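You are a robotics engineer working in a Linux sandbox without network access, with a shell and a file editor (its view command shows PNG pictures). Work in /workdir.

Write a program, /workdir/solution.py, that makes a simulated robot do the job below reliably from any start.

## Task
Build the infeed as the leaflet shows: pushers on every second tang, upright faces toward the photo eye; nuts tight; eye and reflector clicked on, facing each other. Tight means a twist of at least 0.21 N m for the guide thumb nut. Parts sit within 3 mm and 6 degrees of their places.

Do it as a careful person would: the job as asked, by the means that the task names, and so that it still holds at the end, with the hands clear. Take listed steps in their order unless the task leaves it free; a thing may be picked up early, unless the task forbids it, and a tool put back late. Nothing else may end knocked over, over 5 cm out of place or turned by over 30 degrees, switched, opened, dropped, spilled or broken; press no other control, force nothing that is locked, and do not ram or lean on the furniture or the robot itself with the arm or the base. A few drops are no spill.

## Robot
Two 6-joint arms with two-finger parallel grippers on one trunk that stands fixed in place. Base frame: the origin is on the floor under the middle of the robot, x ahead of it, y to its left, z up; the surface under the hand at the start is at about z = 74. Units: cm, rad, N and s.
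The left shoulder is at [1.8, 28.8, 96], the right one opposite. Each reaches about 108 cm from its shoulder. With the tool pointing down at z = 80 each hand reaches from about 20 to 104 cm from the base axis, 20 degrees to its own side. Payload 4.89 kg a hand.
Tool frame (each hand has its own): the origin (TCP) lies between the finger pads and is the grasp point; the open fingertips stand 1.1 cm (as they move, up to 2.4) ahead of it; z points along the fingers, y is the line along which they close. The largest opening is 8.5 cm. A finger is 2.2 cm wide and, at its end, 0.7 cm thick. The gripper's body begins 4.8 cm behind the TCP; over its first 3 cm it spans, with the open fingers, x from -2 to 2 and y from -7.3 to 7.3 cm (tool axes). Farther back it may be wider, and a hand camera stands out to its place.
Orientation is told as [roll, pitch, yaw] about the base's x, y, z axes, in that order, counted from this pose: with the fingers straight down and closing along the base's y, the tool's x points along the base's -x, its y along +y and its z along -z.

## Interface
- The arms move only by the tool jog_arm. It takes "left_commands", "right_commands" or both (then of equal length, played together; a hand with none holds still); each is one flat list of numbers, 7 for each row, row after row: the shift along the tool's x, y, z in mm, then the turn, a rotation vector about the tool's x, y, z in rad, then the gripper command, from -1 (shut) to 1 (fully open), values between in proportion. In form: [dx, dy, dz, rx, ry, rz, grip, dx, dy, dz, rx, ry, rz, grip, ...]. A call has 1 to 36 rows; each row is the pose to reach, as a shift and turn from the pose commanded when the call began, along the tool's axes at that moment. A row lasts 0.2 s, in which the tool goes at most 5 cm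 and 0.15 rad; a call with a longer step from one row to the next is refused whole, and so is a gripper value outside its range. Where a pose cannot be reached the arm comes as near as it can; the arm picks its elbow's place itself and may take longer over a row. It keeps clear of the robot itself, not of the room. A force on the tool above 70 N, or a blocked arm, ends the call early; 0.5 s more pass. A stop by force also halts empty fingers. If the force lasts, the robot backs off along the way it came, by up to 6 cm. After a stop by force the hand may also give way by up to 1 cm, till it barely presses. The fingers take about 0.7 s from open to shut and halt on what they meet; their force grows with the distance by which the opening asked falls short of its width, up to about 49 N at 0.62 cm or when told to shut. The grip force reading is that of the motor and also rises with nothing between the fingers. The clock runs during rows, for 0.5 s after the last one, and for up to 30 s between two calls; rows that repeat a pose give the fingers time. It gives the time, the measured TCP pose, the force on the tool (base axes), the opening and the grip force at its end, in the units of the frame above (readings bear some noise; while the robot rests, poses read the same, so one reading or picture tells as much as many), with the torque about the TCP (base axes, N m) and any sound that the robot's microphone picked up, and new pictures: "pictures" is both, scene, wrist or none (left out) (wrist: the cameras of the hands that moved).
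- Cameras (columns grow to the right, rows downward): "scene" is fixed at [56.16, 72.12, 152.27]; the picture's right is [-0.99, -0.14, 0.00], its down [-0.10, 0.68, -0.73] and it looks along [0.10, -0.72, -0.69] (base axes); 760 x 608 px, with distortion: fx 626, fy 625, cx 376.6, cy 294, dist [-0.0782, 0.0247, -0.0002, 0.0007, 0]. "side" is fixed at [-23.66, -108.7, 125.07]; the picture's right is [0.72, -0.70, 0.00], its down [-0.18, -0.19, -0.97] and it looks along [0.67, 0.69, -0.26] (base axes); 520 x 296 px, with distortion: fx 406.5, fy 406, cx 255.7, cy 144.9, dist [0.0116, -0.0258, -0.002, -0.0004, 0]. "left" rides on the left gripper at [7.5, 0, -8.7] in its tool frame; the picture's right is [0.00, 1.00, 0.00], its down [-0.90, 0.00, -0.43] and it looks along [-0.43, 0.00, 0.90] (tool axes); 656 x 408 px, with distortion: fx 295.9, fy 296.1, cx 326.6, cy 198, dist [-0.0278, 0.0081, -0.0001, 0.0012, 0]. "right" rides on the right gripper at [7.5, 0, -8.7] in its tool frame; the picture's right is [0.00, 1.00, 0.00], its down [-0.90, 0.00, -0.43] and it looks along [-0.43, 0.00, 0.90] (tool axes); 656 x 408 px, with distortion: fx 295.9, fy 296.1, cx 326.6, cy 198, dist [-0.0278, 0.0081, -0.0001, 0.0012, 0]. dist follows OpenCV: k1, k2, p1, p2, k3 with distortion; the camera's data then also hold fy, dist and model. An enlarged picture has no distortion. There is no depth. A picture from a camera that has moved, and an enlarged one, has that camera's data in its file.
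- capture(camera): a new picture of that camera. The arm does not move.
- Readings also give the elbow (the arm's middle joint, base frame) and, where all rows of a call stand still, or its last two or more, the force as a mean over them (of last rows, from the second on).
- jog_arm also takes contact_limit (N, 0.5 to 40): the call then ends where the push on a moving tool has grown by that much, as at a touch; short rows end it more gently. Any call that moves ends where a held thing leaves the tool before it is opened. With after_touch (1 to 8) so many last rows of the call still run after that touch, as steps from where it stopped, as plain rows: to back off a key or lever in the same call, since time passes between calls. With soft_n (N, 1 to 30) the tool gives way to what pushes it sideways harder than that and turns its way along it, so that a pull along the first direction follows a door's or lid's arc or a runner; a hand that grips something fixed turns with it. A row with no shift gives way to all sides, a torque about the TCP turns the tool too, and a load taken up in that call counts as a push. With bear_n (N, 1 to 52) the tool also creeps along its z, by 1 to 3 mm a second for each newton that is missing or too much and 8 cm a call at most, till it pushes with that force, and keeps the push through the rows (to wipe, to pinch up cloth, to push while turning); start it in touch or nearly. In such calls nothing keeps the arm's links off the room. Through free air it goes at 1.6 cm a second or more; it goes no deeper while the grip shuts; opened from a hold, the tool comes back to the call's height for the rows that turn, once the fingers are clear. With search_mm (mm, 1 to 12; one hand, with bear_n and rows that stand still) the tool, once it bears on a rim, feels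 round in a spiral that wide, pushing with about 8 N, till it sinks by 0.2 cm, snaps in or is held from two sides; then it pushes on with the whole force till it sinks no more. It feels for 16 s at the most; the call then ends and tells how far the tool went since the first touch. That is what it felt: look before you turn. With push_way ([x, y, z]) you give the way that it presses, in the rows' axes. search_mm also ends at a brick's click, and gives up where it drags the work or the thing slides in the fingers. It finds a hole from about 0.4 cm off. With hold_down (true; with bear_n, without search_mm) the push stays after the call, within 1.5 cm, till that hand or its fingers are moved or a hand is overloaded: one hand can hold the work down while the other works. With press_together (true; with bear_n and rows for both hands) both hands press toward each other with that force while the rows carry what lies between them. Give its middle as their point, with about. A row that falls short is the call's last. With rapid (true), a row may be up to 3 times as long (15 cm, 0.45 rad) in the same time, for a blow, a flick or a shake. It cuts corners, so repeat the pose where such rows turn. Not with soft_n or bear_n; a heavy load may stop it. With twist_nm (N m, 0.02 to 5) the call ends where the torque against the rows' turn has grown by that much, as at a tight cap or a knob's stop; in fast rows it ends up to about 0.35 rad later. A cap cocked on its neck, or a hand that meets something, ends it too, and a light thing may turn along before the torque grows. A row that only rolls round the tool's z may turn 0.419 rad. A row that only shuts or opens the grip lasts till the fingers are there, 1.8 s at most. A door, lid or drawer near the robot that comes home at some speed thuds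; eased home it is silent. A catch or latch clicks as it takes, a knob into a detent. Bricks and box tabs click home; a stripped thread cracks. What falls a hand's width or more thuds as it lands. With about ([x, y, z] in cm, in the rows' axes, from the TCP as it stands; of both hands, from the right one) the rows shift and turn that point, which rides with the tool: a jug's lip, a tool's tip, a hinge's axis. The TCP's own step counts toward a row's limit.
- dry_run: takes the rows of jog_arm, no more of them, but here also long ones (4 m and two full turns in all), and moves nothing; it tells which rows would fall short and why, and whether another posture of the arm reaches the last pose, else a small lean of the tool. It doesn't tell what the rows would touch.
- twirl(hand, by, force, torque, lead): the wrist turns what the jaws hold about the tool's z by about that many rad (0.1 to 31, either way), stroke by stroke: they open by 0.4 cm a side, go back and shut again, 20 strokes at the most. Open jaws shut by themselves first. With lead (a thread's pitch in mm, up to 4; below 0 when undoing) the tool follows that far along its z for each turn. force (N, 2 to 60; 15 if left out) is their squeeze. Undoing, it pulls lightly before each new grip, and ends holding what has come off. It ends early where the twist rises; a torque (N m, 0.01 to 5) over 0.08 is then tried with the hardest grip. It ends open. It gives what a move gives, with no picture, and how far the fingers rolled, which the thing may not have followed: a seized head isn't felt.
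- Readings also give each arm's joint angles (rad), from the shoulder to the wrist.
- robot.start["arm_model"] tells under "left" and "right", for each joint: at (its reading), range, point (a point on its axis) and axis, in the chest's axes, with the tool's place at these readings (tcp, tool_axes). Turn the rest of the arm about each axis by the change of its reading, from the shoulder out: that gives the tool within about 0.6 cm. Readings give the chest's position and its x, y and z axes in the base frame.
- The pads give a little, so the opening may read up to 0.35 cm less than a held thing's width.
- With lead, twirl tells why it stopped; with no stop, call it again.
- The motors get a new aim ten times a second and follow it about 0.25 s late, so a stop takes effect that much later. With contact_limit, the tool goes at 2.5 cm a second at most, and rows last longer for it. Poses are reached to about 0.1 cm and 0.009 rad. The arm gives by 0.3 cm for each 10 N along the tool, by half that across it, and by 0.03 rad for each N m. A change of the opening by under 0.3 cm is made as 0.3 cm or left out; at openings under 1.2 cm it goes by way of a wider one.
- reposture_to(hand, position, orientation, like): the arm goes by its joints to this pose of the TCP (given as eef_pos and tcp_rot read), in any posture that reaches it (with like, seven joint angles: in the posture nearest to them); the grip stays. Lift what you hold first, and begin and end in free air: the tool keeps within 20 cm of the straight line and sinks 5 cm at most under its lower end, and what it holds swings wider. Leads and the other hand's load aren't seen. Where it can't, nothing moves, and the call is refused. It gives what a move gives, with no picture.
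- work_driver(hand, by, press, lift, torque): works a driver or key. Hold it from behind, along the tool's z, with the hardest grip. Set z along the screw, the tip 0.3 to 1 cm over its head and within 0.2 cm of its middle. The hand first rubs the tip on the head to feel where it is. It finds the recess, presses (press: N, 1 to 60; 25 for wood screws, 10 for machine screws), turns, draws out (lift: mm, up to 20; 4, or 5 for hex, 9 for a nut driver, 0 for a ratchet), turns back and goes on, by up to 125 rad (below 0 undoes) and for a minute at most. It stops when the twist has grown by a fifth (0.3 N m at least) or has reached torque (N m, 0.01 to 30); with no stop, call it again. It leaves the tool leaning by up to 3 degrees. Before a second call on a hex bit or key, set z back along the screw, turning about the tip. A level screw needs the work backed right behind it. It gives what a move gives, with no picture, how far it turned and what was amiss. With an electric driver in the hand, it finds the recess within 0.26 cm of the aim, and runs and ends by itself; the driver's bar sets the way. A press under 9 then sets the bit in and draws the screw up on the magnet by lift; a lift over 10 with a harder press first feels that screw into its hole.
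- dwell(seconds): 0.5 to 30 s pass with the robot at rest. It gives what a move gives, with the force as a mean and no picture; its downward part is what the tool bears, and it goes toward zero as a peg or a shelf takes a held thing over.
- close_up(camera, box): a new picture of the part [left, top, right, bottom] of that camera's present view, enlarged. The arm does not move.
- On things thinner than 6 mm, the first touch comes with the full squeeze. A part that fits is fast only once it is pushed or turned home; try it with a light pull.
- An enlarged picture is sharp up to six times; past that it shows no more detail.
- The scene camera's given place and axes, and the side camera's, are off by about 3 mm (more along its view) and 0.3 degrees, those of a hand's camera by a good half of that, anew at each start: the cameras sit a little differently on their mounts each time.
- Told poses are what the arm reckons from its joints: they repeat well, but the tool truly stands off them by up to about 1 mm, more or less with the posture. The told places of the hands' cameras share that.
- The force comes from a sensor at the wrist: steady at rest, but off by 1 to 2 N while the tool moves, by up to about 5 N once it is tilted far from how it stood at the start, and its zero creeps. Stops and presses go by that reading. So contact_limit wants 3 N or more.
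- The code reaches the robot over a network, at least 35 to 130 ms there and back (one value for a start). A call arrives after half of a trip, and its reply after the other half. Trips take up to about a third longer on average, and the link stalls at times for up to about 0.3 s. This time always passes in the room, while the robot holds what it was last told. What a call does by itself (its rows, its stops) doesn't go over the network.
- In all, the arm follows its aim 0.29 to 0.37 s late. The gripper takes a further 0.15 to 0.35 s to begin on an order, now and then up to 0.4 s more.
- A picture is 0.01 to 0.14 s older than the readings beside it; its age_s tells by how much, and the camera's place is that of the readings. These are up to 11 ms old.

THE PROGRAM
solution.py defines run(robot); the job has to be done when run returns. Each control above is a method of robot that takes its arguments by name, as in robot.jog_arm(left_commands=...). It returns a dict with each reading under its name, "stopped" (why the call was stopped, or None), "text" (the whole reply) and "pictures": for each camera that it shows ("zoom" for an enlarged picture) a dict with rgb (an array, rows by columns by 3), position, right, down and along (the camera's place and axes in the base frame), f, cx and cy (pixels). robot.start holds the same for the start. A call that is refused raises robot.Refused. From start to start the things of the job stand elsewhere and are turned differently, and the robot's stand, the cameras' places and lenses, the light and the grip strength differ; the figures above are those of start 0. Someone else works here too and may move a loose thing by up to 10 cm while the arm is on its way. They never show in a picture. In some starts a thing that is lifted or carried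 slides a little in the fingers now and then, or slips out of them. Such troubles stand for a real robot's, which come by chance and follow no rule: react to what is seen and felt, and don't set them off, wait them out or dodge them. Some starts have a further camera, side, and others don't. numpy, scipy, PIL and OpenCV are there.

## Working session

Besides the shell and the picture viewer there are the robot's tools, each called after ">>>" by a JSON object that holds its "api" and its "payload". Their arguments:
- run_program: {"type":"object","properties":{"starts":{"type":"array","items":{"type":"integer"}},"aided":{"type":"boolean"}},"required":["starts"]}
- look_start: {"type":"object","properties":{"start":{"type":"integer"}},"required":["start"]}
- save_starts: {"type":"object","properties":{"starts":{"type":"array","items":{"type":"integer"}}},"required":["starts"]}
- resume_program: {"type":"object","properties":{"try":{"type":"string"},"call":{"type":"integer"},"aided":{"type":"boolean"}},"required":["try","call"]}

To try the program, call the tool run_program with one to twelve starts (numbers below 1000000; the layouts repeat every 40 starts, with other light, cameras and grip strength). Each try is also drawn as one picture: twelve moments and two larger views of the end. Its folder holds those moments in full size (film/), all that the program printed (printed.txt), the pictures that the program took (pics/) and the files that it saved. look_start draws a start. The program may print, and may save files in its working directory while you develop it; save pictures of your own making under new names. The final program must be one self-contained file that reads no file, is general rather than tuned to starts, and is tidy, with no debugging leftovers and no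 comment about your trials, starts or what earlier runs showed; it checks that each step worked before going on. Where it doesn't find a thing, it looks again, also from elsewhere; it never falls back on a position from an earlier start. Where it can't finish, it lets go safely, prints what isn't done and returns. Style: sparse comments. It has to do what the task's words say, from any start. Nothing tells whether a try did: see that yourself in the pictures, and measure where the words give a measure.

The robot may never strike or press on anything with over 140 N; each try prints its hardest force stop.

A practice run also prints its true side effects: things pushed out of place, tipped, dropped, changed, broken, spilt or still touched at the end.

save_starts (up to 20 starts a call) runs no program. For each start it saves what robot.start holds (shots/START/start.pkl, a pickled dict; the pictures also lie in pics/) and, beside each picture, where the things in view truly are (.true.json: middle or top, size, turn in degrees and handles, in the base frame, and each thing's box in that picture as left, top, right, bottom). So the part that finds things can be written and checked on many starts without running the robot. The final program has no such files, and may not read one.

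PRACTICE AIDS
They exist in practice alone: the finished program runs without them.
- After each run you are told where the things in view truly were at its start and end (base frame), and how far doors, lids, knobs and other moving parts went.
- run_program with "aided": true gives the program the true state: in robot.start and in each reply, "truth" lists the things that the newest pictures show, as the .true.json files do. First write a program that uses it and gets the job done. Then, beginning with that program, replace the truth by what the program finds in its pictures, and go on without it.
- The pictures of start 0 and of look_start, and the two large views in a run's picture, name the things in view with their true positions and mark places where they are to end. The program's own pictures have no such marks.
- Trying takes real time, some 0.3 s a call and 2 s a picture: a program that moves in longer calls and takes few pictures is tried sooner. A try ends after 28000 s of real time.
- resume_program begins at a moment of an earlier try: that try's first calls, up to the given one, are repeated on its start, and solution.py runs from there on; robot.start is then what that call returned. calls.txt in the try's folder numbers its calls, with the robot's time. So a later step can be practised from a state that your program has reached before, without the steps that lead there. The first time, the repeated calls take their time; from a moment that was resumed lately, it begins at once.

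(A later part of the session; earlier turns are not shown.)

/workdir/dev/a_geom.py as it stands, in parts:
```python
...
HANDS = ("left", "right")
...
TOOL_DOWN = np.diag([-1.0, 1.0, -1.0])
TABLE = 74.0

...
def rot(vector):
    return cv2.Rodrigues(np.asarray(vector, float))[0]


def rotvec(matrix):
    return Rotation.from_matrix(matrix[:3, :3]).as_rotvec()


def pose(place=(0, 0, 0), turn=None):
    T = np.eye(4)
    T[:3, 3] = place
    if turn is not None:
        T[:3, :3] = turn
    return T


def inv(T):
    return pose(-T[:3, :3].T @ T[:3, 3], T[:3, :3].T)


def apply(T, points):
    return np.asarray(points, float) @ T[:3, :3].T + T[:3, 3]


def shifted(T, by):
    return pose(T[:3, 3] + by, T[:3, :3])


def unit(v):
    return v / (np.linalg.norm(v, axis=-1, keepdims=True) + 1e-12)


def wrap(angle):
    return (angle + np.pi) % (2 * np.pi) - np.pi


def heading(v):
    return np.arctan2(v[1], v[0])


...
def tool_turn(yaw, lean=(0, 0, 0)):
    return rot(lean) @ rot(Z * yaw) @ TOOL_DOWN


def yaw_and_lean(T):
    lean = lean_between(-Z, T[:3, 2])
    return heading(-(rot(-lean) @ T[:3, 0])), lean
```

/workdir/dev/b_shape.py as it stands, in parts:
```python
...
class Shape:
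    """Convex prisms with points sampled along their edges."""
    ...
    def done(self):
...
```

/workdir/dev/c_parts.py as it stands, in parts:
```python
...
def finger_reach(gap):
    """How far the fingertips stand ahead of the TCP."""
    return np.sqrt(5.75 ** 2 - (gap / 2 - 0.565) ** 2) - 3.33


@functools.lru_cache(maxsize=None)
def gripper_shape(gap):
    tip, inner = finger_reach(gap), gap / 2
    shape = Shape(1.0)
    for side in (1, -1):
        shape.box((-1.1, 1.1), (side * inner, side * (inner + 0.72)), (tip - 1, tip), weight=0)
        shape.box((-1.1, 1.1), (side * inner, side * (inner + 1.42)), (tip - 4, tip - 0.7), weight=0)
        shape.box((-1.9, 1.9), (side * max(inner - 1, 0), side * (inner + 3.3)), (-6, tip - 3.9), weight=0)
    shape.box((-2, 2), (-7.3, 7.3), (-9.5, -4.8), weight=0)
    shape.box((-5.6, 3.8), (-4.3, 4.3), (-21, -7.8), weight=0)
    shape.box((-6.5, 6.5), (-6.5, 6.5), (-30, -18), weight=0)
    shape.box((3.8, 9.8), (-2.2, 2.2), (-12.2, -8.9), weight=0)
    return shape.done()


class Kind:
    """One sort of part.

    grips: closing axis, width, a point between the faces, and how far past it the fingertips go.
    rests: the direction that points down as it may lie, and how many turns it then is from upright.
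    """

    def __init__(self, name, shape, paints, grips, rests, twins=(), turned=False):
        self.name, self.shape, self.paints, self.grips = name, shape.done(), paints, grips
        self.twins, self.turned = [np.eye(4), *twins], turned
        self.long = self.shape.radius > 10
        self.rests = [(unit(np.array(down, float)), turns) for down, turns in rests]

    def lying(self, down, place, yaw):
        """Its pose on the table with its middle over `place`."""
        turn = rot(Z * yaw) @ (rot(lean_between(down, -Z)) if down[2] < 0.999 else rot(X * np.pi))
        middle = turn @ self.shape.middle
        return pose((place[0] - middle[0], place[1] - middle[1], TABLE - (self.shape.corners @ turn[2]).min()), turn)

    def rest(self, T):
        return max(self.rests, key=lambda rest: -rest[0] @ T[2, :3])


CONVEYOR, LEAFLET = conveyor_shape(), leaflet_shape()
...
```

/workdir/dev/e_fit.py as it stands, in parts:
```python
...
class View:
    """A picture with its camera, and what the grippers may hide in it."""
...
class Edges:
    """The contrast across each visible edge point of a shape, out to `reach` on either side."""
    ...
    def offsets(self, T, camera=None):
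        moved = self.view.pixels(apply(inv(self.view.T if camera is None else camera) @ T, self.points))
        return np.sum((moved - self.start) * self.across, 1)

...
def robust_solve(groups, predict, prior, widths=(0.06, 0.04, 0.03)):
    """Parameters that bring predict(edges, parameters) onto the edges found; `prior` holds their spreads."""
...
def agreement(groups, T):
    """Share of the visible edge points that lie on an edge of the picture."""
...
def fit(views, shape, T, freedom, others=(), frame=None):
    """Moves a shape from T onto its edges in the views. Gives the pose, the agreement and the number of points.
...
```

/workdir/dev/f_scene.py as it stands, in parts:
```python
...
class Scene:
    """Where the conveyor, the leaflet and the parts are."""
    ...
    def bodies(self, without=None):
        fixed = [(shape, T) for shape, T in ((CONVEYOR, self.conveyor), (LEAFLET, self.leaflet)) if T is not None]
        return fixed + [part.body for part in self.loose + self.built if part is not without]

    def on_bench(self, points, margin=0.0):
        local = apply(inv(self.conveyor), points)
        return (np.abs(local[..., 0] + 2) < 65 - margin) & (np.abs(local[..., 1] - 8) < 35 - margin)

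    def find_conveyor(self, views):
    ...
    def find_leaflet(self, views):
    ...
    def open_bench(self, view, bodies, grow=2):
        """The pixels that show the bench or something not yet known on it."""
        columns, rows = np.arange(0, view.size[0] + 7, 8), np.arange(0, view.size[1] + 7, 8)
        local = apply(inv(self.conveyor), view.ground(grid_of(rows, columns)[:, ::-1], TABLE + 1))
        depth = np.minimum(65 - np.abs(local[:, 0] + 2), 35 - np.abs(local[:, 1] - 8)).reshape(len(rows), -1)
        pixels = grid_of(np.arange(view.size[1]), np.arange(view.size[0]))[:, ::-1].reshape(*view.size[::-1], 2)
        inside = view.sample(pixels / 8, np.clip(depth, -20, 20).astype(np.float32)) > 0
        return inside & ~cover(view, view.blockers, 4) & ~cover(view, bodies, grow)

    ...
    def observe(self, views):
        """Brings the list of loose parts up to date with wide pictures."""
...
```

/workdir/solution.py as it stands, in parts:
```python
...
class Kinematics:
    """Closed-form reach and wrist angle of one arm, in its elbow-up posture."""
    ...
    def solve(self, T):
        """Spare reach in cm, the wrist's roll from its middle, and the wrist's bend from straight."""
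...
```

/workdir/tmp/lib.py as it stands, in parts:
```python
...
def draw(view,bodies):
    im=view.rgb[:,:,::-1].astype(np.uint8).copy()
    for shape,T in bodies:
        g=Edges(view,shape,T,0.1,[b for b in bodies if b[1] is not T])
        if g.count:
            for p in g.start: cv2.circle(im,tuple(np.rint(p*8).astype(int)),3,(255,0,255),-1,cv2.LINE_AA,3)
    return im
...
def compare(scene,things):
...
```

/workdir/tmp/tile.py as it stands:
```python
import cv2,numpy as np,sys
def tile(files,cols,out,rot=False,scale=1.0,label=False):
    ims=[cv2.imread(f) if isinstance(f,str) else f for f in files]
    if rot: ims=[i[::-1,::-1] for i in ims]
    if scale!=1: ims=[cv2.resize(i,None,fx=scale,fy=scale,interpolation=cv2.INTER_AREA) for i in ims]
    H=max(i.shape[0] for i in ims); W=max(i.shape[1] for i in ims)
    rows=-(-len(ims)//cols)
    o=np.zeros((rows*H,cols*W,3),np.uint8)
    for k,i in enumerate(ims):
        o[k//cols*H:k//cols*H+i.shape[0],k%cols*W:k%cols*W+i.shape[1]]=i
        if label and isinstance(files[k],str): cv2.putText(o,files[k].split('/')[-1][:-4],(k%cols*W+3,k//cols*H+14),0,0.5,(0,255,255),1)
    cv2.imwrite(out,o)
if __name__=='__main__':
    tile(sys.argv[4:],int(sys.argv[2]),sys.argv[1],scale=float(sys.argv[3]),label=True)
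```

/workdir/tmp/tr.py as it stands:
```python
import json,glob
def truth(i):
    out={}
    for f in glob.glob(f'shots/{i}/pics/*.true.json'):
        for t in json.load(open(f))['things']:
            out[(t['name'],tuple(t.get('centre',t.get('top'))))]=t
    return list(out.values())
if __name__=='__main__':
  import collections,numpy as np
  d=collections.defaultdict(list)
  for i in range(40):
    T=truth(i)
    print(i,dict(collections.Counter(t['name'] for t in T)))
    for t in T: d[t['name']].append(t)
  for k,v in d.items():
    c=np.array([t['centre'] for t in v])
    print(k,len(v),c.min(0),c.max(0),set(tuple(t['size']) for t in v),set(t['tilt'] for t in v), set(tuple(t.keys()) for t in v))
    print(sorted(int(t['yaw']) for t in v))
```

```bash
cd /workdir && cat >> dev/e_fit.py <<'E'
def calibrate(views, shape, T):
    """The error of a hand camera's mount and the pose of a level shape, from pictures at several turns of the hand."""
    correction = np.eye(4)
    prior = [0.3, 0.3, 0.3, 0.005, 0.005, 0.005, 0.5, 0.5, 0.02]

    def placed(values):
        return pose(T[:3, 3] + [*values[6:8], 0], rot(Z * values[8]) @ T[:3, :3])

    def predict(edges, values):
        return edges.offsets(placed(values), edges.view.T @ pose(values[:3], rot(values[3:6])))

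    for width in (0.4, 0.25, 0.15, 0.08, 0.05):
        groups = [g for g in (Edges(view, shape, T, 2 * width) for view in views) if g.count]
        values = robust_solve(groups, predict, prior, (width, 0.7 * width))
        T, correction = placed(values), correction @ pose(values[:3], rot(values[3:6]))
        for view in views:
            view.T = view.told @ correction
    return correction, T, agreement([g for g in (Edges(view, shape, T, 0.1) for view in views) if g.count], T)


E
sed -i 's/np.abs(local\[..., 0\] + 2) < 65/np.abs(local[..., 0] - 1.7) < 65/; s/65 - np.abs(local\[:, 0\] + 2)/64.3 - np.abs(local[:, 0] - 1.7)/' dev/f_scene.py
cat > tmp/cal.py <<'E'
exec(open('/workdir/tmp/lib.py').read())
np.set_printoptions(precision=3)
d=pickle.load(open('runs/006_start0/data.pkl','rb'))
for h in HANDS:
  for name,keys in (('zooms',[f'z{k}{j}' for k in range(4) for j in range(3)]),('wide4',['w0','w1','w2','w3']),('wide02',['w0','w2']),('z02',[f'z{k}{j}' for k in (0,2) for j in range(3)]),('z02 ends',[f'z{k}{j}' for k in (0,2) for j in (0,2)])):
    views=[View(d[f'{h}_{k}'],blockers=[(gripper_shape(8.5),d[f'{h}_{k}']['tools'][h])]) for k in keys]
    t=time.time()
    c,T,s=calibrate(views,CONVEYOR,pose([74.2,-3.0,78.4],rot(-Z*np.pi/2)))
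    p=apply(inv(d[f'{h}_w0']['tools'][h]),[0,0,0]); M=inv(d[f'{h}_w0']['tools'][h])@views[0].told
    tcp=apply(M@c@inv(M),[[0,0,3],[0,0,12]])
    print(h,name,c[:3,3],np.degrees(rotvec(c)),T[:2,3],round(np.degrees(heading(T[:,0])),2),round(s,2),'shift at',tcp.ravel(),round(time.time()-t,1))
E
python tmp/cal.py
```

```text
left zooms [-0.049  0.335  0.059] [-0.166 -0.254  0.277] [73.979 -3.313] -90.37 0.83 shift at [-0.362 -0.119  2.888 -0.388 -0.136 11.888] 0.9
left wide4 [-0.064  0.326  0.073] [-0.235 -0.107 -0.034] [73.967 -3.292] -90.01 0.76 shift at [-0.373 -0.088  2.895 -0.41  -0.106 11.895] 0.4
left wide02 [ 0.148 -0.125 -0.095] [-0.449 -0.262 -0.148] [74.099 -2.93 ] -89.98 0.59 shift at [ 0.063  0.09   2.908 -0.007  0.043 11.908] 0.2
left z02 [-0.147  0.293  0.078] [-0.24   0.01  -0.002] [73.984 -3.303] -90.02 0.84 shift at [-0.347 -0.144  2.913 -0.385 -0.143 11.913] 0.4
left z02 ends [-0.159  0.28   0.081] [-0.264  0.038  0.01 ] [73.984 -3.304] -90.02 0.83 shift at [-0.341 -0.15   2.918 -0.382 -0.143 11.918] 0.2
right zooms [ 0.243 -0.056 -0.186] [ 0.043 -0.078 -0.071] [74.052 -3.296] -89.88 0.86 shift at [ 0.14   0.227  2.862  0.146  0.211 11.862] 0.5
right wide4 [ 0.206 -0.055 -0.14 ] [-0.061  0.047 -0.013] [74.004 -3.292] -89.92 0.75 shift at [ 0.097  0.218  2.889  0.088  0.223 11.889] 0.3
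right wide02 [-0.043 -0.127 -0.156] [-0.164  0.53   0.251] [73.996 -3.297] -90.0 0.75 shift at [ 0.148  0.076  2.891  0.123  0.168 11.89 ] 0.2
right z02 [ 0.094 -0.063 -0.175] [-0.062  0.032  0.001] [73.916 -3.315] -89.94 0.0 shift at [ 0.119  0.101  2.861  0.11   0.106 11.861] 0.2
right z02 ends [ 0.102 -0.049 -0.165] [0.012 0.206 0.082] [74.014 -3.283] -89.96 0.0 shift at [ 0.118  0.149  2.873  0.12   0.184 11.873] 0.1
```

```bash
cd /workdir && python - <<'E'
s=open('dev/c_parts.py').read()
old=s[s.index("@functools.lru_cache(maxsize=None)\ndef gripper_shape"):s.index("class Kind:")]
new='''@functools.lru_cache(maxsize=None)
def gripper_shape(gap, whole=True):
    tip, inner = finger_reach(gap), gap / 2
    shape = Shape(1.0)
    for side in (1, -1):
        shape.box((-1.1, 1.1), (side * inner, side * (inner + 0.72)), (tip - 1, tip), weight=0)
        shape.box((-1.1, 1.1), (side * inner, side * (inner + 1.42)), (tip - 4, tip - 0.7), weight=0)
        shape.box((-1.9, 1.9), (side * max(inner - 1, 0), side * (inner + 3.3)), (-6, tip - 3.9), weight=0)
    shape.box((-2, 2), (-7.3, 7.3), (-9.5, -4.8), weight=0)
    if whole:
        shape.box((-5.6, 3.8), (-4.3, 4.3), (-21, -7.8), weight=0)
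        shape.box((-6.5, 6.5), (-6.5, 6.5), (-30, -18), weight=0)
        shape.box((3.8, 9.8), (-2.2, 2.2), (-12.2, -8.9), weight=0)
    return shape.done()


'''
s=s.replace(old,new)
open('dev/c_parts.py','w').write(s)

s=open('dev/e_fit.py').read()
old=s[s.index("def calibrate("):]
new='''def calibrate(looks, shape, T):
    """The error of a hand camera's mount, from two sets of pictures of a level shape at opposite turns of the hand."""
    places = [fit(views, shape, T, (0.8, 0.8, 0.5, 0, 0, 0))[0][:3, 3] for views in looks]
    T = pose([*np.mean(places, 0)[:2], T[2, 3]], T[:3, :3])
    correction = pose(np.mean([(T[:3, 3] - place) @ views[0].told[:3, :3] for place, views in zip(places, looks)], 0))
    views = sum(looks, [])
    prior = [0.2, 0.2, 0.2, 0.003, 0.003, 0.003, 0.5, 0.5, 0.02]

    def placed(values):
        return pose(T[:3, 3] + [*values[6:8], 0], rot(Z * values[8]) @ T[:3, :3])

    def predict(edges, values):
        return edges.offsets(placed(values), edges.view.T @ pose(values[:3], rot(values[3:6])))

    for width in (0.15, 0.08, 0.05):
        for view in views:
            view.T = view.told @ correction
        groups = [g for g in (Edges(view, shape, T, 2 * width) for view in views) if g.count]
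        values = robust_solve(groups, predict, prior, (width, 0.7 * width))
        T, correction = placed(values), correction @ pose(values[:3], rot(values[3:6]))
    for view in views:
        view.T = view.told @ correction
    return correction, T, agreement([g for g in (Edges(view, shape, T, 0.1) for view in views) if g.count], T)


'''
s=s.replace(old,new)
open('dev/e_fit.py','w').write(s)
E
cat > dev/g_robot.py <<'E'
# ---------------------------------------------------------------- the arms

class Trouble(Exception):
    """A step that did not work out."""


class Arm:
    """One arm with its gripper and camera."""

    def __init__(self, robot, hand, readings):
        self.robot, self.hand, self.readings = robot, hand, readings
        self.side = 1 if hand == "left" else -1
        self.kin = Kinematics(robot.start, hand)
        self.aim, self.opening = self.tool, OPEN
        self.lens = View(robot.start["pictures"][hand])
        self.mount = inv(self.tool) @ self.lens.told
        self.correction = np.eye(4)

    def read(self, name):
        return self.readings[f"{self.hand}_{name}"]

    @property
    def tool(self):
        return pose(self.read("eef_pos"), Rotation.from_euler("xyz", self.read("tcp_rot")).as_matrix() @ TOOL_DOWN)

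    @property
    def gap(self):
        return self.read("finger_gap")

    def call(self, control, aim=None, **arguments):
        """Runs a control and keeps track of the commanded pose, from which the next rows count."""
        reply = getattr(self.robot, control)(**arguments)
        self.readings.update(reply)
        tool = self.tool
        if aim is None or reply["stopped"]:
            self.aim = tool
        else:
            shift = np.clip(aim[:3, 3] - tool[:3, 3], -0.07, 0.07)
            turn = np.clip(rotvec(aim[:3, :3] @ tool[:3, :3].T), -0.006, 0.006)
            self.aim = pose(tool[:3, 3] + shift, rot(turn) @ tool[:3, :3])
        return reply

    def line(self, A, B, step):
        """Poses from A to B, turning the way that the wrist's range allows."""
        (yaw, lean), (end_yaw, end_lean) = yaw_and_lean(A), yaw_and_lean(B)
        roll = self.kin.solve(B)[1] - self.kin.solve(A)[1]
        turn, tilt, shift = roll + wrap(end_yaw - yaw - roll), end_lean - lean, B[:3, 3] - A[:3, 3]
        count = int(max(np.linalg.norm(shift) / step, (abs(turn) + np.linalg.norm(tilt)) / 0.14)) + 1
        return [pose(A[:3, 3] + t * shift, tool_turn(yaw + t * turn, lean + t * tilt))
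                for t in np.arange(1, count + 1) / count]

    def move(self, *goals, step=4.0, opening=None, hold=0, **options):
        """Goes through the goals in straight lines. Gives the reason if it was stopped."""
        if opening is not None:
            self.opening = opening
        path = [self.aim]
        for goal in goals:
            path += self.line(path[-1], goal, step)
        path = path[1:] + path[-1:] * hold
        while path:
            rows = []
            while path and len(rows) < 36 * 7 and np.linalg.norm(rotvec(inv(self.aim) @ path[0])) < 2.9:
                aim = path.pop(0)
                row = inv(self.aim) @ aim
                rows += [*row[:3, 3] * 10, *rotvec(row), self.opening / OPEN * 2 - 1]
            stopped = self.call("jog_arm", aim, **{f"{self.hand}_commands": list(map(float, rows))}, **options)["stopped"]
            if stopped:
                return stopped
        return None

    def grip(self, opening):
        self.move(opening=opening, hold=2)

    def within_reach(self, T, spare=1.0):
        inward = unit((self.kin.base - T[:3, 3]) * [1, 1, 0])
        for _ in range(40):
            lack = spare - self.kin.solve(T)[0]
            if lack < 0.01:
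                break
            T = shifted(T, min(lack, 1.0) * inward)
        return T

    def view(self, points=None, margin=0.8):
        """A picture from the hand's camera, enlarged round the points if there are any."""
        if points is None:
            reply = self.robot.capture(camera=self.hand)
        else:
            local = apply(inv(self.tool @ self.mount @ self.correction), points)
            pixels, size = self.lens.pixels(local), self.lens.size
            border = margin * self.lens.focal[0] / np.median(local[:, 2])
            half = size / 2 * np.clip(np.max((np.ptp(pixels, axis=0) + 2 * border) / size), 1 / 5, 0.99)
            middle = np.clip((pixels.min(0) + pixels.max(0)) / 2, half, size - half)
            reply = self.robot.close_up(camera=self.hand, box=[*map(float, np.r_[middle - half, middle + half])])
        picture, = reply["pictures"].values()
        return View(picture, self.correction, [(gripper_shape(round(min(self.gap, OPEN), 1), False), self.tool)])


E
sed -i 's/^TABLE = 74.0/TABLE = 74.0\nOPEN = 8.5/' dev/a_geom.py
cat > tmp/run_survey.py <<'E'
import pickle
def run(robot):
    readings=dict(robot.start)
    arms=[Arm(robot,h,readings) for h in HANDS]
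    data={'survey':{}, 'cal':{}, 'start':{k:v for k,v in robot.start.items() if k!='pictures'}}
    park=lambda a: pose([52,a.side*55,104],tool_turn(0))
    for a in arms: a.move(park(a),step=4.8)
    for a in arms:
        data['survey'][a.hand]=[]
        for x,y in ((76,58),(80,32),(76,8)):
            a.move(pose([x,a.side*y,104],tool_turn(-a.side*np.pi/2)),step=4.8,hold=1)
            data['survey'][a.hand].append(a.view())
        a.move(park(a),step=4.8)
    sc=Scene()
    print(sc.find_conveyor(sum(data['survey'].values(),[])))
    C=sc.conveyor
    for a in arms:
        looks=[]
        for k in (1,-1):
            G=a.within_reach(pose(apply(C,[1.7-k*a.side*3,0,15]),tool_turn(-k*a.side*np.pi/2)))
            a.move(G,step=4.8,hold=1)
            looks.append([a.view()]+[a.view(apply(C,[[x-5,-5,0],[x+5,5,0],[x-5,5,2],[x+5,-5,2]]),0) for x in (-9,12)])
        a.correction,T,s=calibrate(looks,CONVEYOR,C)
        print(a.hand,a.correction[:3,3].round(2),np.degrees(rotvec(a.correction)).round(2),T[:2,3].round(3),np.degrees(heading(T[:,0])).round(2),round(s,2))
        data['cal'][a.hand]=(looks,a.correction,T)
        a.move(park(a),step=4.8)
    def pack(v):
        d=dict(v.__dict__); d['rgb']=d['rgb'].astype(np.uint8); d['blockers']=[T for _,T in v.blockers]; return d
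    data['survey']={h:[pack(v) for v in vs] for h,vs in data['survey'].items()}
    data['cal']={h:([[pack(v) for v in vs] for vs in l],c,T) for h,(l,c,T) in data['cal'].items()}
    pickle.dump(data,open('data.pkl','wb'))
E
cat dev/[a-i]_*.py tmp/run_survey.py > solution.py; python -c "import solution"
```

```text
(no output)
```

>>> {"api": "run_program", "payload": {"starts": [25,19,27,16,9,5,6,17,13,32]}}

```text
start 25: the program ran to its end; ended at 56 s after 36 calls; force stops 0; side effects: none; picture: runs/009_start25/film.png
truly, at the start (base frame, cm): chain pusher middle [74.0, 8.5, 76.3], turned -97.0 degrees; chain pusher middle [66.7, 9.1, 76.3], turned 168.0 degrees; chain pusher middle [72.2, -12.3, 76.3], turned 12.0 degrees; chain pusher middle [72.1, -18.2, 76.3], turned 93.0 degrees; wear strip middle [83.9, 23.8, 74.6], turned 2.0 degrees; side guide middle [91.3, -23.1, 75.0], turned 0.0 degrees; wear strip middle [79.3, 44.2, 74.6], turned 69.0 degrees; side guide middle [89.9, -31.0, 75.0], turned 4.0 degrees; guide thumb nut middle [76.6, 2.1, 75.6], turned 162.0 degrees; guide thumb nut middle [79.5, 12.3, 75.6], turned -54.0 degrees; guide thumb nut middle [96.8, 5.6, 75.6], turned 136.0 degrees; guide thumb nut middle [65.9, 18.2, 75.6], turned -140.0 degrees; photo eye middle [84.3, -49.3, 75.2], turned 66.0 degrees; reflector middle [75.4, -4.6, 75.1], turned -127.0 degrees
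truly, at the end (base frame, cm): chain pusher middle [74.0, 8.5, 76.3], turned -97.0 degrees; chain pusher middle [66.7, 9.1, 76.3], turned 168.0 degrees; chain pusher middle [72.2, -12.3, 76.3], turned 12.0 degrees; chain pusher middle [72.1, -18.2, 76.3], turned 93.0 degrees; wear strip middle [83.9, 23.8, 74.6], turned 2.0 degrees; side guide middle [91.3, -23.1, 75.0], turned 0.0 degrees; wear strip middle [79.3, 44.2, 74.6], turned 69.0 degrees; side guide middle [89.9, -31.0, 75.0], turned 4.0 degrees; guide thumb nut middle [76.6, 2.1, 75.6], turned 162.0 degrees; guide thumb nut middle [79.5, 12.3, 75.6], turned -54.0 degrees; guide thumb nut middle [96.8, 5.6, 75.6], turned 136.0 degrees; guide thumb nut middle [65.9, 18.2, 75.6], turned -140.0 degrees; photo eye middle [84.3, -49.3, 75.2], turned 66.0 degrees; reflector middle [75.4, -4.6, 75.1], turned -127.0 degrees
True
left [-0.23  0.13 -0.2 ] [-0.04  0.12  0.06] [89.025  1.667] -90.07 0.78
right [ 0.16  0.2  -0.  ] [ 0.04 -0.12 -0.06] [89.012  1.665] -90.08 0.76

start 19: the program ran to its end; ended at 59 s after 36 calls; force stops 0; side effects: none; picture: runs/009_start19/film.png
truly, at the start (base frame, cm): chain pusher middle [60.9, 33.5, 76.3], turned 109.0 degrees; chain pusher middle [67.6, 9.6, 76.3], turned 56.0 degrees; chain pusher middle [57.2, 12.8, 76.3], turned 10.0 degrees; chain pusher middle [54.4, 1.5, 76.3], turned -143.0 degrees; wear strip middle [77.7, 31.9, 74.6], turned -4.0 degrees; side guide middle [74.2, -9.8, 75.0], turned 3.0 degrees; wear strip middle [82.4, 53.2, 74.6], turned -67.0 degrees; side guide middle [103.4, -17.7, 75.0], turned 10.0 degrees; guide thumb nut middle [61.3, 19.0, 75.6], turned -50.0 degrees; guide thumb nut middle [62.5,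 -0.6, 75.6], turned -138.0 degrees; guide thumb nut middle [61.1, 28.4, 75.6], turned -89.0 degrees; guide thumb nut middle [87.8, 3.4, 75.6], turned -24.0 degrees; photo eye middle [79.3, -27.9, 75.2], turned 5.0 degrees; reflector middle [59.8, -18.7, 75.1], turned -66.0 degrees
truly, at the end (base frame, cm): chain pusher middle [60.9, 33.5, 76.3], turned 109.0 degrees; chain pusher middle [67.6, 9.6, 76.3], turned 56.0 degrees; chain pusher middle [57.2, 12.8, 76.3], turned 10.0 degrees; chain pusher middle [54.4, 1.5, 76.3], turned -143.0 degrees; wear strip middle [77.7, 31.9, 74.6], turned -4.0 degrees; side guide middle [74.2, -9.8, 75.0], turned 3.0 degrees; wear strip middle [82.4, 53.2, 74.6], turned -67.0 degrees; side guide middle [103.4, -17.7, 75.0], turned 10.0 degrees; guide thumb nut middle [61.3, 19.0, 75.6], turned -50.0 degrees; guide thumb nut middle [62.5, -0.6, 75.6], turned -138.0 degrees; guide thumb nut middle [61.1, 28.4, 75.6], turned -89.0 degrees; guide thumb nut middle [87.8, 3.4, 75.6], turned -24.0 degrees; photo eye middle [79.3, -27.9, 75.2], turned 5.0 degrees; reflector middle [59.8, -18.7, 75.1], turned -66.0 degrees
True
left [-0.09  0.03 -0.02] [-0.08 -0.04 -0.03] [79.05  11.683] -90.03 0.79
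right [0.18 0.09 0.36] [0.02 0.05 0.04] [78.997 11.722] -89.97 0.82

start 27: the program ran to its end; ended at 56 s after 36 calls; force stops 0; side effects: none; picture: runs/009_start27/film.png
truly, at the start (base frame, cm): chain pusher middle [59.4, 30.1, 76.3], turned 0.0 degrees; chain pusher middle [65.6, 18.3, 76.3], turned 26.0 degrees; chain pusher middle [88.4, 25.9, 76.3], turned -127.0 degrees; chain pusher middle [79.8, 1.9, 76.3], turned -30.0 degrees; wear strip middle [68.2, 40.1, 74.6], turned -11.0 degrees; side guide middle [68.8, -4.3, 75.0], turned 7.0 degrees; wear strip middle [84.9, 54.4, 74.6], turned -179.0 degrees; side guide middle [76.3, -28.3, 75.0], turned -84.0 degrees; guide thumb nut middle [92.3, 3.8, 75.6], turned -148.0 degrees; guide thumb nut middle [69.0, -27.1, 75.6], turned -76.0 degrees; guide thumb nut middle [88.0, 19.4, 75.6], turned -9.0 degrees; guide thumb nut middle [85.8, -7.7, 75.6], turned -27.0 degrees; photo eye middle [100.0, -13.6, 75.2], turned 31.0 degrees; reflector middle [58.3, -17.6, 75.1], turned -161.0 degrees
truly, at the end (base frame, cm): chain pusher middle [59.4, 30.1, 76.3], turned 0.0 degrees; chain pusher middle [65.6, 18.3, 76.3], turned 26.0 degrees; chain pusher middle [88.4, 25.9, 76.3], turned -127.0 degrees; chain pusher middle [79.8, 1.9, 76.3], turned -30.0 degrees; wear strip middle [68.2, 40.1, 74.6], turned -11.0 degrees; side guide middle [68.8, -4.3, 75.0], turned 7.0 degrees; wear strip middle [84.9, 54.4, 74.6], turned -179.0 degrees; side guide middle [76.3, -28.3, 75.0], turned -84.0 degrees; guide thumb nut middle [92.3, 3.8, 75.6], turned -148.0 degrees; guide thumb nut middle [69.0, -27.1, 75.6], turned -76.0 degrees; guide thumb nut middle [88.0, 19.4, 75.6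], turned -9.0 degrees; guide thumb nut middle [85.8, -7.7, 75.6], turned -27.0 degrees; photo eye middle [100.0, -13.6, 75.2], turned 31.0 degrees; reflector middle [58.3, -17.6, 75.1], turned -161.0 degrees
True
left [-0.06 -0.02 -0.36] [-0.09  0.13  0.08] [79.008 21.624] -89.86 0.77
right [ 0.17 -0.25  0.12] [-0.   -0.11 -0.05] [79.012 21.648] -89.89 0.78

start 16: the program ran to its end; ended at 57 s after 36 calls; force stops 0; side effects: none; picture: runs/009_start16/film.png
truly, at the start (base frame, cm): chain pusher middle [56.5, 3.2, 76.3], turned 82.0 degrees; chain pusher middle [61.2, 0.1, 76.3], turned -68.0 degrees; chain pusher middle [61.7, -6.1, 76.3], turned -180.0 degrees; chain pusher middle [66.5, -1.4, 76.3], turned -109.0 degrees; wear strip middle [68.6, 21.1, 74.6], turned -7.0 degrees; side guide middle [68.0, -31.5, 75.0], turned -91.0 degrees; wear strip middle [70.2, 42.4, 74.6], turned -26.0 degrees; side guide middle [101.8, -33.2, 75.0], turned 99.0 degrees; guide thumb nut middle [55.6, -34.1, 75.6], turned 93.0 degrees; guide thumb nut middle [63.7, 8.9, 75.6], turned -18.0 degrees; guide thumb nut middle [82.6, -32.6, 75.6], turned -143.0 degrees; guide thumb nut middle [90.1, -19.4, 75.6], turned -94.0 degrees; photo eye middle [85.8, -47.0, 75.2], turned 6.0 degrees; reflector middle [52.1, -9.3, 75.1], turned 119.0 degrees
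truly, at the end (base frame, cm): chain pusher middle [56.5, 3.2, 76.3], turned 82.0 degrees; chain pusher middle [61.2, 0.1, 76.3], turned -68.0 degrees; chain pusher middle [61.7, -6.1, 76.3], turned -180.0 degrees; chain pusher middle [66.5, -1.4, 76.3], turned -109.0 degrees; wear strip middle [68.6, 21.1, 74.6], turned -7.0 degrees; side guide middle [68.0, -31.5, 75.0], turned -91.0 degrees; wear strip middle [70.2, 42.4, 74.6], turned -26.0 degrees; side guide middle [101.8, -33.2, 75.0], turned 99.0 degrees; guide thumb nut middle [55.6, -34.1, 75.6], turned 93.0 degrees; guide thumb nut middle [63.7, 8.9, 75.6], turned -18.0 degrees; guide thumb nut middle [82.6, -32.6, 75.6], turned -143.0 degrees; guide thumb nut middle [90.1, -19.4, 75.6], turned -94.0 degrees; photo eye middle [85.8, -47.0, 75.2], turned 6.0 degrees; reflector middle [52.1, -9.3, 75.1], turned 119.0 degrees
True
left [-0.09  0.23  0.08] [ 0.01 -0.15 -0.07] [78.971  1.667] -90.01 0.82
right [-0.05  0.3  -0.01] [ 0.04 -0.02 -0.  ] [78.973  1.689] -90.01 0.81

start 9: the program ran to its end; ended at 60 s after 36 calls; force stops 0; side effects: none; picture: runs/009_start9/film.png
truly, at the start (base frame, cm): chain pusher middle [60.9, 38.6, 76.3], turned 36.0 degrees; chain pusher middle [69.0, 8.9, 76.3], turned -125.0 degrees; chain pusher middle [87.9, -2.5, 76.3], turned -158.0 degrees; chain pusher middle [70.0, -36.4, 76.3], turned -126.0 degrees; wear strip middle [75.5, 19.5, 74.6], turned -9.0 degrees; side guide middle [73.9, -23.6, 75.0], turned 1.0 degrees; wear strip middle [83.5, 29.6, 74.6], turned -7.0 degrees; side guide middle [89.1, -34.3, 75.0], turned 8.0 degrees; guide thumb nut middle [68.9, -3.5, 75.6], turned -165.0 degrees; guide thumb nut middle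 [70.4, -30.1, 75.6], turned -100.0 degrees; guide thumb nut middle [60.5, -12.3, 75.6], turned 50.0 degrees; guide thumb nut middle [60.8, -18.2, 75.6], turned -136.0 degrees; photo eye middle [82.8, -45.5, 75.2], turned -155.0 degrees; reflector middle [91.3, -21.0, 75.1], turned -64.0 degrees
truly, at the end (base frame, cm): chain pusher middle [60.9, 38.6, 76.3], turned 36.0 degrees; chain pusher middle [69.0, 8.9, 76.3], turned -125.0 degrees; chain pusher middle [87.9, -2.5, 76.3], turned -158.0 degrees; chain pusher middle [70.0, -36.4, 76.3], turned -126.0 degrees; wear strip middle [75.5, 19.5, 74.6], turned -9.0 degrees; side guide middle [73.9, -23.6, 75.0], turned 1.0 degrees; wear strip middle [83.5, 29.6, 74.6], turned -7.0 degrees; side guide middle [89.1, -34.3, 75.0], turned 8.0 degrees; guide thumb nut middle [68.9, -3.5, 75.6], turned -165.0 degrees; guide thumb nut middle [70.4, -30.1, 75.6], turned -100.0 degrees; guide thumb nut middle [60.5, -12.3, 75.6], turned 50.0 degrees; guide thumb nut middle [60.8, -18.2, 75.6], turned -136.0 degrees; photo eye middle [82.8, -45.5, 75.2], turned -155.0 degrees; reflector middle [91.3, -21.0, 75.1], turned -64.0 degrees
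True
left [-0.15  0.17 -0.03] [0.16 0.01 0.04] [78.961  1.734] -89.86 0.79
right [ 0.15 -0.05 -0.1 ] [0.17 0.13 0.07] [79.059  1.628] -90.21 0.78

start 5: the program ran to its end; ended at 58 s after 36 calls; force stops 0; side effects: none; picture: runs/009_start5/film.png
truly, at the start (base frame, cm): chain pusher middle [65.8, -0.6, 76.3], turned 158.0 degrees; chain pusher middle [80.3, 9.0, 76.3], turned -93.0 degrees; chain pusher middle [69.7, -5.6, 76.3], turned -78.0 degrees; chain pusher middle [68.0, -28.9, 76.3], turned -42.0 degrees; wear strip middle [70.4, 17.6, 74.6], turned 1.0 degrees; side guide middle [70.8, -36.7, 75.0], turned -8.0 degrees; wear strip middle [71.0, 26.2, 74.6], turned -6.0 degrees; side guide middle [73.9, -56.0, 75.0], turned -170.0 degrees; guide thumb nut middle [62.3, -18.3, 75.6], turned -124.0 degrees; guide thumb nut middle [90.6, -16.2, 75.6], turned -155.0 degrees; guide thumb nut middle [60.0, -24.9, 75.6], turned 81.0 degrees; guide thumb nut middle [57.8, 3.9, 75.6], turned 49.0 degrees; photo eye middle [75.6, -28.9, 75.2], turned 25.0 degrees; reflector middle [89.5, -28.6, 75.1], turned 15.0 degrees
truly, at the end (base frame, cm): chain pusher middle [65.8, -0.6, 76.3], turned 158.0 degrees; chain pusher middle [80.3, 9.0, 76.3], turned -93.0 degrees; chain pusher middle [69.7, -5.6, 76.3], turned -78.0 degrees; chain pusher middle [68.0, -28.9, 76.3], turned -42.0 degrees; wear strip middle [70.4, 17.6, 74.6], turned 1.0 degrees; side guide middle [70.8, -36.7, 75.0], turned -8.0 degrees; wear strip middle [71.0, 26.2, 74.6], turned -6.0 degrees; side guide middle [73.9, -56.0, 75.0], turned -170.0 degrees; guide thumb nut middle [62.3, -18.3, 75.6], turned -124.0 degrees; guide thumb nut middle [90.6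, -16.2, 75.6], turned -155.0 degrees; guide thumb nut middle [60.0, -24.9, 75.6], turned 81.0 degrees; guide thumb nut middle [57.8, 3.9, 75.6], turned 49.0 degrees; photo eye middle [75.6, -28.9, 75.2], turned 25.0 degrees; reflector middle [89.5, -28.6, 75.1], turned 15.0 degrees
True
left [ 0.29  0.3  -0.1 ] [0.13 0.13 0.06] [78.954 -8.326] -90.09 0.8
right [0.09 0.   0.07] [-0.01  0.03 -0.01] [78.991 -8.357] -90.25 0.8

start 6: the program ran to its end; ended at 58 s after 36 calls; force stops 0; side effects: none; picture: runs/009_start6/film.png
truly, at the start (base frame, cm): chain pusher middle [64.0, 18.0, 76.3], turned 77.0 degrees; chain pusher middle [64.6, 27.4, 76.3], turned 61.0 degrees; chain pusher middle [52.2, 12.0, 76.3], turned 159.0 degrees; chain pusher middle [65.1, 9.8, 76.3], turned -60.0 degrees; wear strip middle [64.4, 39.1, 74.6], turned -2.0 degrees; side guide middle [93.1, -16.7, 75.0], turned 109.0 degrees; wear strip middle [69.1, 58.9, 74.6], turned 79.0 degrees; side guide middle [56.5, -27.5, 75.0], turned -118.0 degrees; guide thumb nut middle [66.7, -7.5, 75.6], turned -129.0 degrees; guide thumb nut middle [74.6, -6.9, 75.6], turned 61.0 degrees; guide thumb nut middle [53.0, 24.6, 75.6], turned -175.0 degrees; guide thumb nut middle [57.0, 15.4, 75.6], turned 127.0 degrees; photo eye middle [59.3, -5.7, 75.2], turned -61.0 degrees; reflector middle [82.0, -5.7, 75.1], turned 120.0 degrees
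truly, at the end (base frame, cm): chain pusher middle [64.0, 18.0, 76.3], turned 77.0 degrees; chain pusher middle [64.6, 27.4, 76.3], turned 61.0 degrees; chain pusher middle [52.2, 12.0, 76.3], turned 159.0 degrees; chain pusher middle [65.1, 9.8, 76.3], turned -60.0 degrees; wear strip middle [64.4, 39.1, 74.6], turned -2.0 degrees; side guide middle [93.1, -16.7, 75.0], turned 109.0 degrees; wear strip middle [69.1, 58.9, 74.6], turned 79.0 degrees; side guide middle [56.5, -27.5, 75.0], turned -118.0 degrees; guide thumb nut middle [66.7, -7.5, 75.6], turned -129.0 degrees; guide thumb nut middle [74.6, -6.9, 75.6], turned 61.0 degrees; guide thumb nut middle [53.0, 24.6, 75.6], turned -175.0 degrees; guide thumb nut middle [57.0, 15.4, 75.6], turned 127.0 degrees; photo eye middle [59.3, -5.7, 75.2], turned -61.0 degrees; reflector middle [82.0, -5.7, 75.1], turned 120.0 degrees
True
left [-0.03  0.06 -0.15] [-0.08  0.08  0.05] [73.992 16.719] -89.94 0.79
right [ 0.21 -0.08  0.  ] [0.24 0.06 0.03] [74.011 16.695] -90.26 0.81

start 17: the program ran to its end; ended at 57 s after 36 calls; force stops 0; side effects: none; picture: runs/009_start17/film.png
truly, at the start (base frame, cm): chain pusher middle [55.9, 8.4, 76.3], turned 124.0 degrees; chain pusher middle [75.8, 24.5, 76.3], turned 144.0 degrees; chain pusher middle [86.9, 11.5, 76.3], turned -39.0 degrees; chain pusher middle [55.0, -9.5, 76.3], turned 99.0 degrees; wear strip middle [74.8, 31.8, 74.6], turned 178.0 degrees; side guide middle [82.9, -16.0, 75.0], turned -2.0 degrees; wear strip middle [73.5, 48.7, 74.6], turned 175.0 degrees; side guide middle [84.5, -28.3, 75.0], turned 172.0 degrees; guide thumb nut middle [68.1, -5.8, 75.6], turned -62.0 degrees; guide thumb nut middle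 [71.6, 10.4, 75.6], turned -85.0 degrees; guide thumb nut middle [68.8, 0.3, 75.6], turned 53.0 degrees; guide thumb nut middle [87.2, 5.2, 75.6], turned -39.0 degrees; photo eye middle [80.9, -40.2, 75.2], turned -160.0 degrees; reflector middle [61.8, 7.7, 75.1], turned 25.0 degrees
truly, at the end (base frame, cm): chain pusher middle [55.9, 8.4, 76.3], turned 124.0 degrees; chain pusher middle [75.8, 24.5, 76.3], turned 144.0 degrees; chain pusher middle [86.9, 11.5, 76.3], turned -39.0 degrees; chain pusher middle [55.0, -9.5, 76.3], turned 99.0 degrees; wear strip middle [74.8, 31.8, 74.6], turned 178.0 degrees; side guide middle [82.9, -16.0, 75.0], turned -2.0 degrees; wear strip middle [73.5, 48.7, 74.6], turned 175.0 degrees; side guide middle [84.5, -28.3, 75.0], turned 172.0 degrees; guide thumb nut middle [68.1, -5.8, 75.6], turned -62.0 degrees; guide thumb nut middle [71.6, 10.4, 75.6], turned -85.0 degrees; guide thumb nut middle [68.8, 0.3, 75.6], turned 53.0 degrees; guide thumb nut middle [87.2, 5.2, 75.6], turned -39.0 degrees; photo eye middle [80.9, -40.2, 75.2], turned -160.0 degrees; reflector middle [61.8, 7.7, 75.1], turned 25.0 degrees
True
left [-0.02  0.03  0.1 ] [-0.14  0.28  0.14] [78.993  6.698] -90.28 0.79
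right [0.   0.26 0.17] [0.04 0.13 0.07] [79.029  6.612] -90.18 0.82

start 13: the program ran to its end; ended at 60 s after 36 calls; force stops 0; side effects: none; picture: runs/009_start13/film.png
truly, at the start (base frame, cm): chain pusher middle [62.8, 21.5, 76.3], turned -28.0 degrees; chain pusher middle [59.0, 7.8, 76.3], turned 104.0 degrees; chain pusher middle [53.4, -2.5, 76.3], turned 16.0 degrees; chain pusher middle [78.9, -25.3, 76.3], turned 4.0 degrees; wear strip middle [62.4, 28.7, 74.6], turned 0.0 degrees; side guide middle [95.8, -24.6, 75.0], turned 176.0 degrees; wear strip middle [76.7, 44.0, 74.6], turned -2.0 degrees; side guide middle [57.9, -37.8, 75.0], turned 84.0 degrees; guide thumb nut middle [72.7, -17.8, 75.6], turned -107.0 degrees; guide thumb nut middle [64.6, 9.0, 75.6], turned 146.0 degrees; guide thumb nut middle [62.5, -2.2, 75.6], turned -178.0 degrees; guide thumb nut middle [58.9, 13.5, 75.6], turned -111.0 degrees; photo eye middle [59.8, -8.8, 75.2], turned 102.0 degrees; reflector middle [64.0, -15.6, 75.1], turned 85.0 degrees
truly, at the end (base frame, cm): chain pusher middle [62.8, 21.5, 76.3], turned -28.0 degrees; chain pusher middle [59.0, 7.8, 76.3], turned 104.0 degrees; chain pusher middle [53.4, -2.5, 76.3], turned 16.0 degrees; chain pusher middle [78.9, -25.3, 76.3], turned 4.0 degrees; wear strip middle [62.4, 28.7, 74.6], turned 0.0 degrees; side guide middle [95.8, -24.6, 75.0], turned 176.0 degrees; wear strip middle [76.7, 44.0, 74.6], turned -2.0 degrees; side guide middle [57.9, -37.8, 75.0], turned 84.0 degrees; guide thumb nut middle [72.7, -17.8, 75.6], turned -107.0 degrees; guide thumb nut middle [64.6, 9.0, 75.6], turned 146.0 degrees; guide thumb nut middle [62.5, -2.2, 75.6],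 turned -178.0 degrees; guide thumb nut middle [58.9, 13.5, 75.6], turned -111.0 degrees; photo eye middle [59.8, -8.8, 75.2], turned 102.0 degrees; reflector middle [64.0, -15.6, 75.1], turned 85.0 degrees
True
left [0.15 0.26 0.01] [-0.    0.14  0.07] [73.98  6.65] -90.18 0.79
right [-0.05 -0.06 -0.07] [0.09 0.12 0.06] [74.023  6.606] -89.9 0.82

start 32: the program ran to its end; ended at 59 s after 36 calls; force stops 0; side effects: none; picture: runs/009_start32/film.png
truly, at the start (base frame, cm): chain pusher middle [60.5, 40.3, 76.3], turned 97.0 degrees; chain pusher middle [69.9, 15.3, 76.3], turned -142.0 degrees; chain pusher middle [64.1, 0.9, 76.3], turned -78.0 degrees; chain pusher middle [77.6, -9.3, 76.3], turned 96.0 degrees; wear strip middle [75.9, 31.9, 74.6], turned 2.0 degrees; side guide middle [97.1, -25.9, 75.0], turned 82.0 degrees; wear strip middle [75.3, 53.2, 74.6], turned -19.0 degrees; side guide middle [75.1, -22.7, 75.0], turned 0.0 degrees; guide thumb nut middle [60.5, -28.1, 75.6], turned 35.0 degrees; guide thumb nut middle [61.9, -6.8, 75.6], turned 19.0 degrees; guide thumb nut middle [59.0, -14.2, 75.6], turned 168.0 degrees; guide thumb nut middle [68.1, -6.9, 75.6], turned -168.0 degrees; photo eye middle [84.4, -14.9, 75.2], turned -54.0 degrees; reflector middle [70.0, 7.6, 75.1], turned -12.0 degrees
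truly, at the end (base frame, cm): chain pusher middle [60.5, 40.3, 76.3], turned 97.0 degrees; chain pusher middle [69.9, 15.3, 76.3], turned -142.0 degrees; chain pusher middle [64.1, 0.9, 76.3], turned -78.0 degrees; chain pusher middle [77.6, -9.3, 76.3], turned 96.0 degrees; wear strip middle [75.9, 31.9, 74.6], turned 2.0 degrees; side guide middle [97.1, -25.9, 75.0], turned 82.0 degrees; wear strip middle [75.3, 53.2, 74.6], turned -19.0 degrees; side guide middle [75.1, -22.7, 75.0], turned 0.0 degrees; guide thumb nut middle [60.5, -28.1, 75.6], turned 35.0 degrees; guide thumb nut middle [61.9, -6.8, 75.6], turned 19.0 degrees; guide thumb nut middle [59.0, -14.2, 75.6], turned 168.0 degrees; guide thumb nut middle [68.1, -6.9, 75.6], turned -168.0 degrees; photo eye middle [84.4, -14.9, 75.2], turned -54.0 degrees; reflector middle [70.0, 7.6, 75.1], turned -12.0 degrees
True
left [-0.19  0.   -0.21] [-0.06 -0.08 -0.04] [79.093 11.758] -90.11 0.76
right [ 0.03 -0.1  -0.12] [-0.08 -0.01 -0.  ] [79.028 11.676] -90.24 0.78
```

```bash
cd /workdir && cat >> tmp/lib.py <<'E'
def unpack(d,corr=None):
    v=View.__new__(View); v.__dict__.update(d); v.rgb=d['rgb'].astype(np.float32)
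    v.blockers=[(gripper_shape(8.5,False),T) if isinstance(T,np.ndarray) else (gripper_shape(T[0],False),T[1]) for T in d['blockers']]
    if corr is not None: v.T=v.told@corr
    return v
def survey(st,run='009'):
    d=pickle.load(open(f'/workdir/runs/{run}_start{st}/data.pkl','rb'))
    views=[unpack(p,d['cal'][h][1]) for h in HANDS for p in d['survey'][h]]
    near=[unpack(l[0],d['cal'][h][1]) for h in HANDS for l in d['cal'][h][0]]
    return views,near,d['cal']['left'][2]
E
cat > tmp/det.py <<'E'
exec(open('/workdir/tmp/lib.py').read())
from tr import truth
for st in sys.argv[1:]:
    views,near,C=survey(st)
    sc=Scene(); sc.conveyor=C; t1=time.time()
    sc.find_leaflet(views); t2=time.time()
    print('start',st,' leaflet',sc.leaflet[:2,3],np.degrees(heading(sc.leaflet[:,0])).round(1))
    views+=near
    sc.observe(views); t3=time.time()
    print(' times',round(t2-t1,1),round(t3-t2,1),'bench',sc.bench, ' '.join(f'{p.kind.name[-3:]}{p.score:.2f}' for p in sc.loose))
    for l in compare(sc,truth(int(st))): print('  ',l)
    tile([draw(v,sc.bodies()) for v in views[:9]],3,'tmp/a.png')
E
export OMP_NUM_THREADS=1; (python tmp/det.py 25 19 16 9 13 > tmp/o1 &  python tmp/det.py 5 6 27 32 17 >tmp/o2; wait); cat tmp/o1 tmp/o2
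```

```text
start 25  leaflet [113.8    1.93] -88.0
 times 0.4 20.0 bench [70. 74. 72.] her1.04 her1.02 her0.93 her0.91 eye0.98 tor0.96 rip1.01 rip1.03 ide1.00 ide0.84 nut1.03 nut0.99 nut0.76 nut1.01
   MISS thumb nut [96.8, 5.6]
   EXTRA thumb nut [83. 11.] s0.76
start 19  leaflet [107.85  14.61] -95.4
 times 0.3 12.8 bench [93. 98. 97.] her1.09 her1.02 her1.05 her1.04 eye1.02 rip1.12 rip1.06 ide0.90 ide0.89 ide0.53 ide0.59 nut0.69 nut1.06 nut1.04
   BAD thumb nut [61.1, 28.4] e0.5 a-0 s0.69 up-1.0
   MISS thumb nut [87.8, 3.4]
   MISS reflector [59.8, -18.7]
   EXTRA side guide [107.  61.] s0.53
   EXTRA side guide [106.  67.] s0.59
start 16  leaflet [104.2    5.96] -100.0
 times 0.3 21.0 bench [91. 91. 82.] her1.11 her1.00 her1.07 her1.04 eye0.98 rip1.19 rip1.15 ide0.88 ide1.01 nut1.04 nut0.80 nut0.69
   MISS thumb nut [55.6, -34.1]
   BAD thumb nut [82.6, -32.6] e0.4 a-0 s0.69 up0.3
   BAD thumb nut [90.1, -19.4] e0.3 a-0 s0.80 up0.0
   MISS reflector [52.1, -9.3]
start 9  leaflet [107.34   0.91] -95.0
 times 0.3 26.6 bench [84. 89. 90.] her0.76 her0.94 her0.88 her1.03 eye1.04 rip0.99 rip1.04 ide1.01 ide0.79 nut0.98 nut1.03 nut1.04
   BAD pusher [60.9, 38.6] e0.3 a26 s0.76 up1.0
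   MISS thumb nut [68.9, -3.5]
   MISS reflector [91.3, -21.0]
start 13  leaflet [95.59 14.36] -85.1
 times 0.3 27.3 bench [87. 92. 92.] her1.00 her0.96 her0.90 her1.04 eye0.84 rip1.00 rip0.89 ide1.04 ide0.84 nut0.93 nut0.99 nut1.00
   BAD wear strip [76.7, 44.0] e1.1 a0 s1.00 up1.0
   MISS thumb nut [62.5, -2.2]
   MISS reflector [64.0, -15.6]
start 5  leaflet [107.69 -11.64] -86.6
 times 0.4 22.7 bench [103. 100.  96.] her0.74 her0.98 her0.97 eye0.96 tor0.84 rip1.03 rip1.03 ide0.81 ide0.95 nut1.01 nut0.97 nut0.99
   BAD pusher [80.3, 9.0] e1.9 a-177 s0.74 up-0.5
   MISS pusher [69.7, -5.6]
   MISS thumb nut [90.6, -16.2]
start 6  leaflet [99.41 21.54] -80.6
 times 0.3 18.6 bench [79. 89. 90.] her0.96 her1.06 her1.02 her0.96 eye0.98 rip1.05 rip1.15 ide0.85 ide0.80 nut0.94 nut1.03 nut1.00 nut1.03 nut0.72
   MISS reflector [82.0, -5.7]
   EXTRA thumb nut [67.  8.] s0.72
start 27  leaflet [105.68  23.7 ] -89.8
 times 0.3 26.5 bench [97. 93. 85.] her0.68 her1.04 her0.93 her0.64 eye0.91 rip1.14 rip1.00 ide1.06 ide0.85 ide0.57 nut0.90 nut1.06 nut1.06 nut1.07
   BAD pusher [65.6, 18.3] e0.3 a21 s0.68 up1.0
   BAD pusher [79.8, 1.9] e1.8 a103 s0.64 up0.0
   MISS reflector [58.3, -17.6]
   EXTRA side guide [107.  73.] s0.57
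start 32  leaflet [104.56  11.9 ] -87.6
 times 0.3 25.5 bench [89. 90. 93.] her1.00 her0.98 her0.95 her0.81 eye0.87 rip1.01 rip1.01 ide0.78 ide0.83 nut0.99 nut0.95 nut0.99
   BAD pusher [77.6, -9.3] e1.8 a180 s0.81 up-0.5
   MISS thumb nut [61.9, -6.8]
   MISS reflector [70.0, 7.6]
start 17  leaflet [105.47  13.54] -100.5Traceback (most recent call last):
  File "/workdir/tmp/det.py", line 9, in <module>
    sc.observe(views); t3=time.time()
    ~~~~~~~~~~^^^^^^^
  File "<string>", line 779, in observe
  File "<string>", line 755, in find_long
  File "<string>", line 652, in settle
  File "<string>", line 474, in fit
  File "<string>", line 470, in look
  File "<string>", line 470, in <genexpr>
  File "<string>", line 400, in __init__
  File "<string>", line 400, in <genexpr>
  File "<string>", line 362, in sample
cv2.error: OpenCV(4.12.0) /io/opencv/modules/imgproc/src/imgwarp.cpp:1703: error: (-215:Assertion failed) !_map1.empty() in function 'remap'
```

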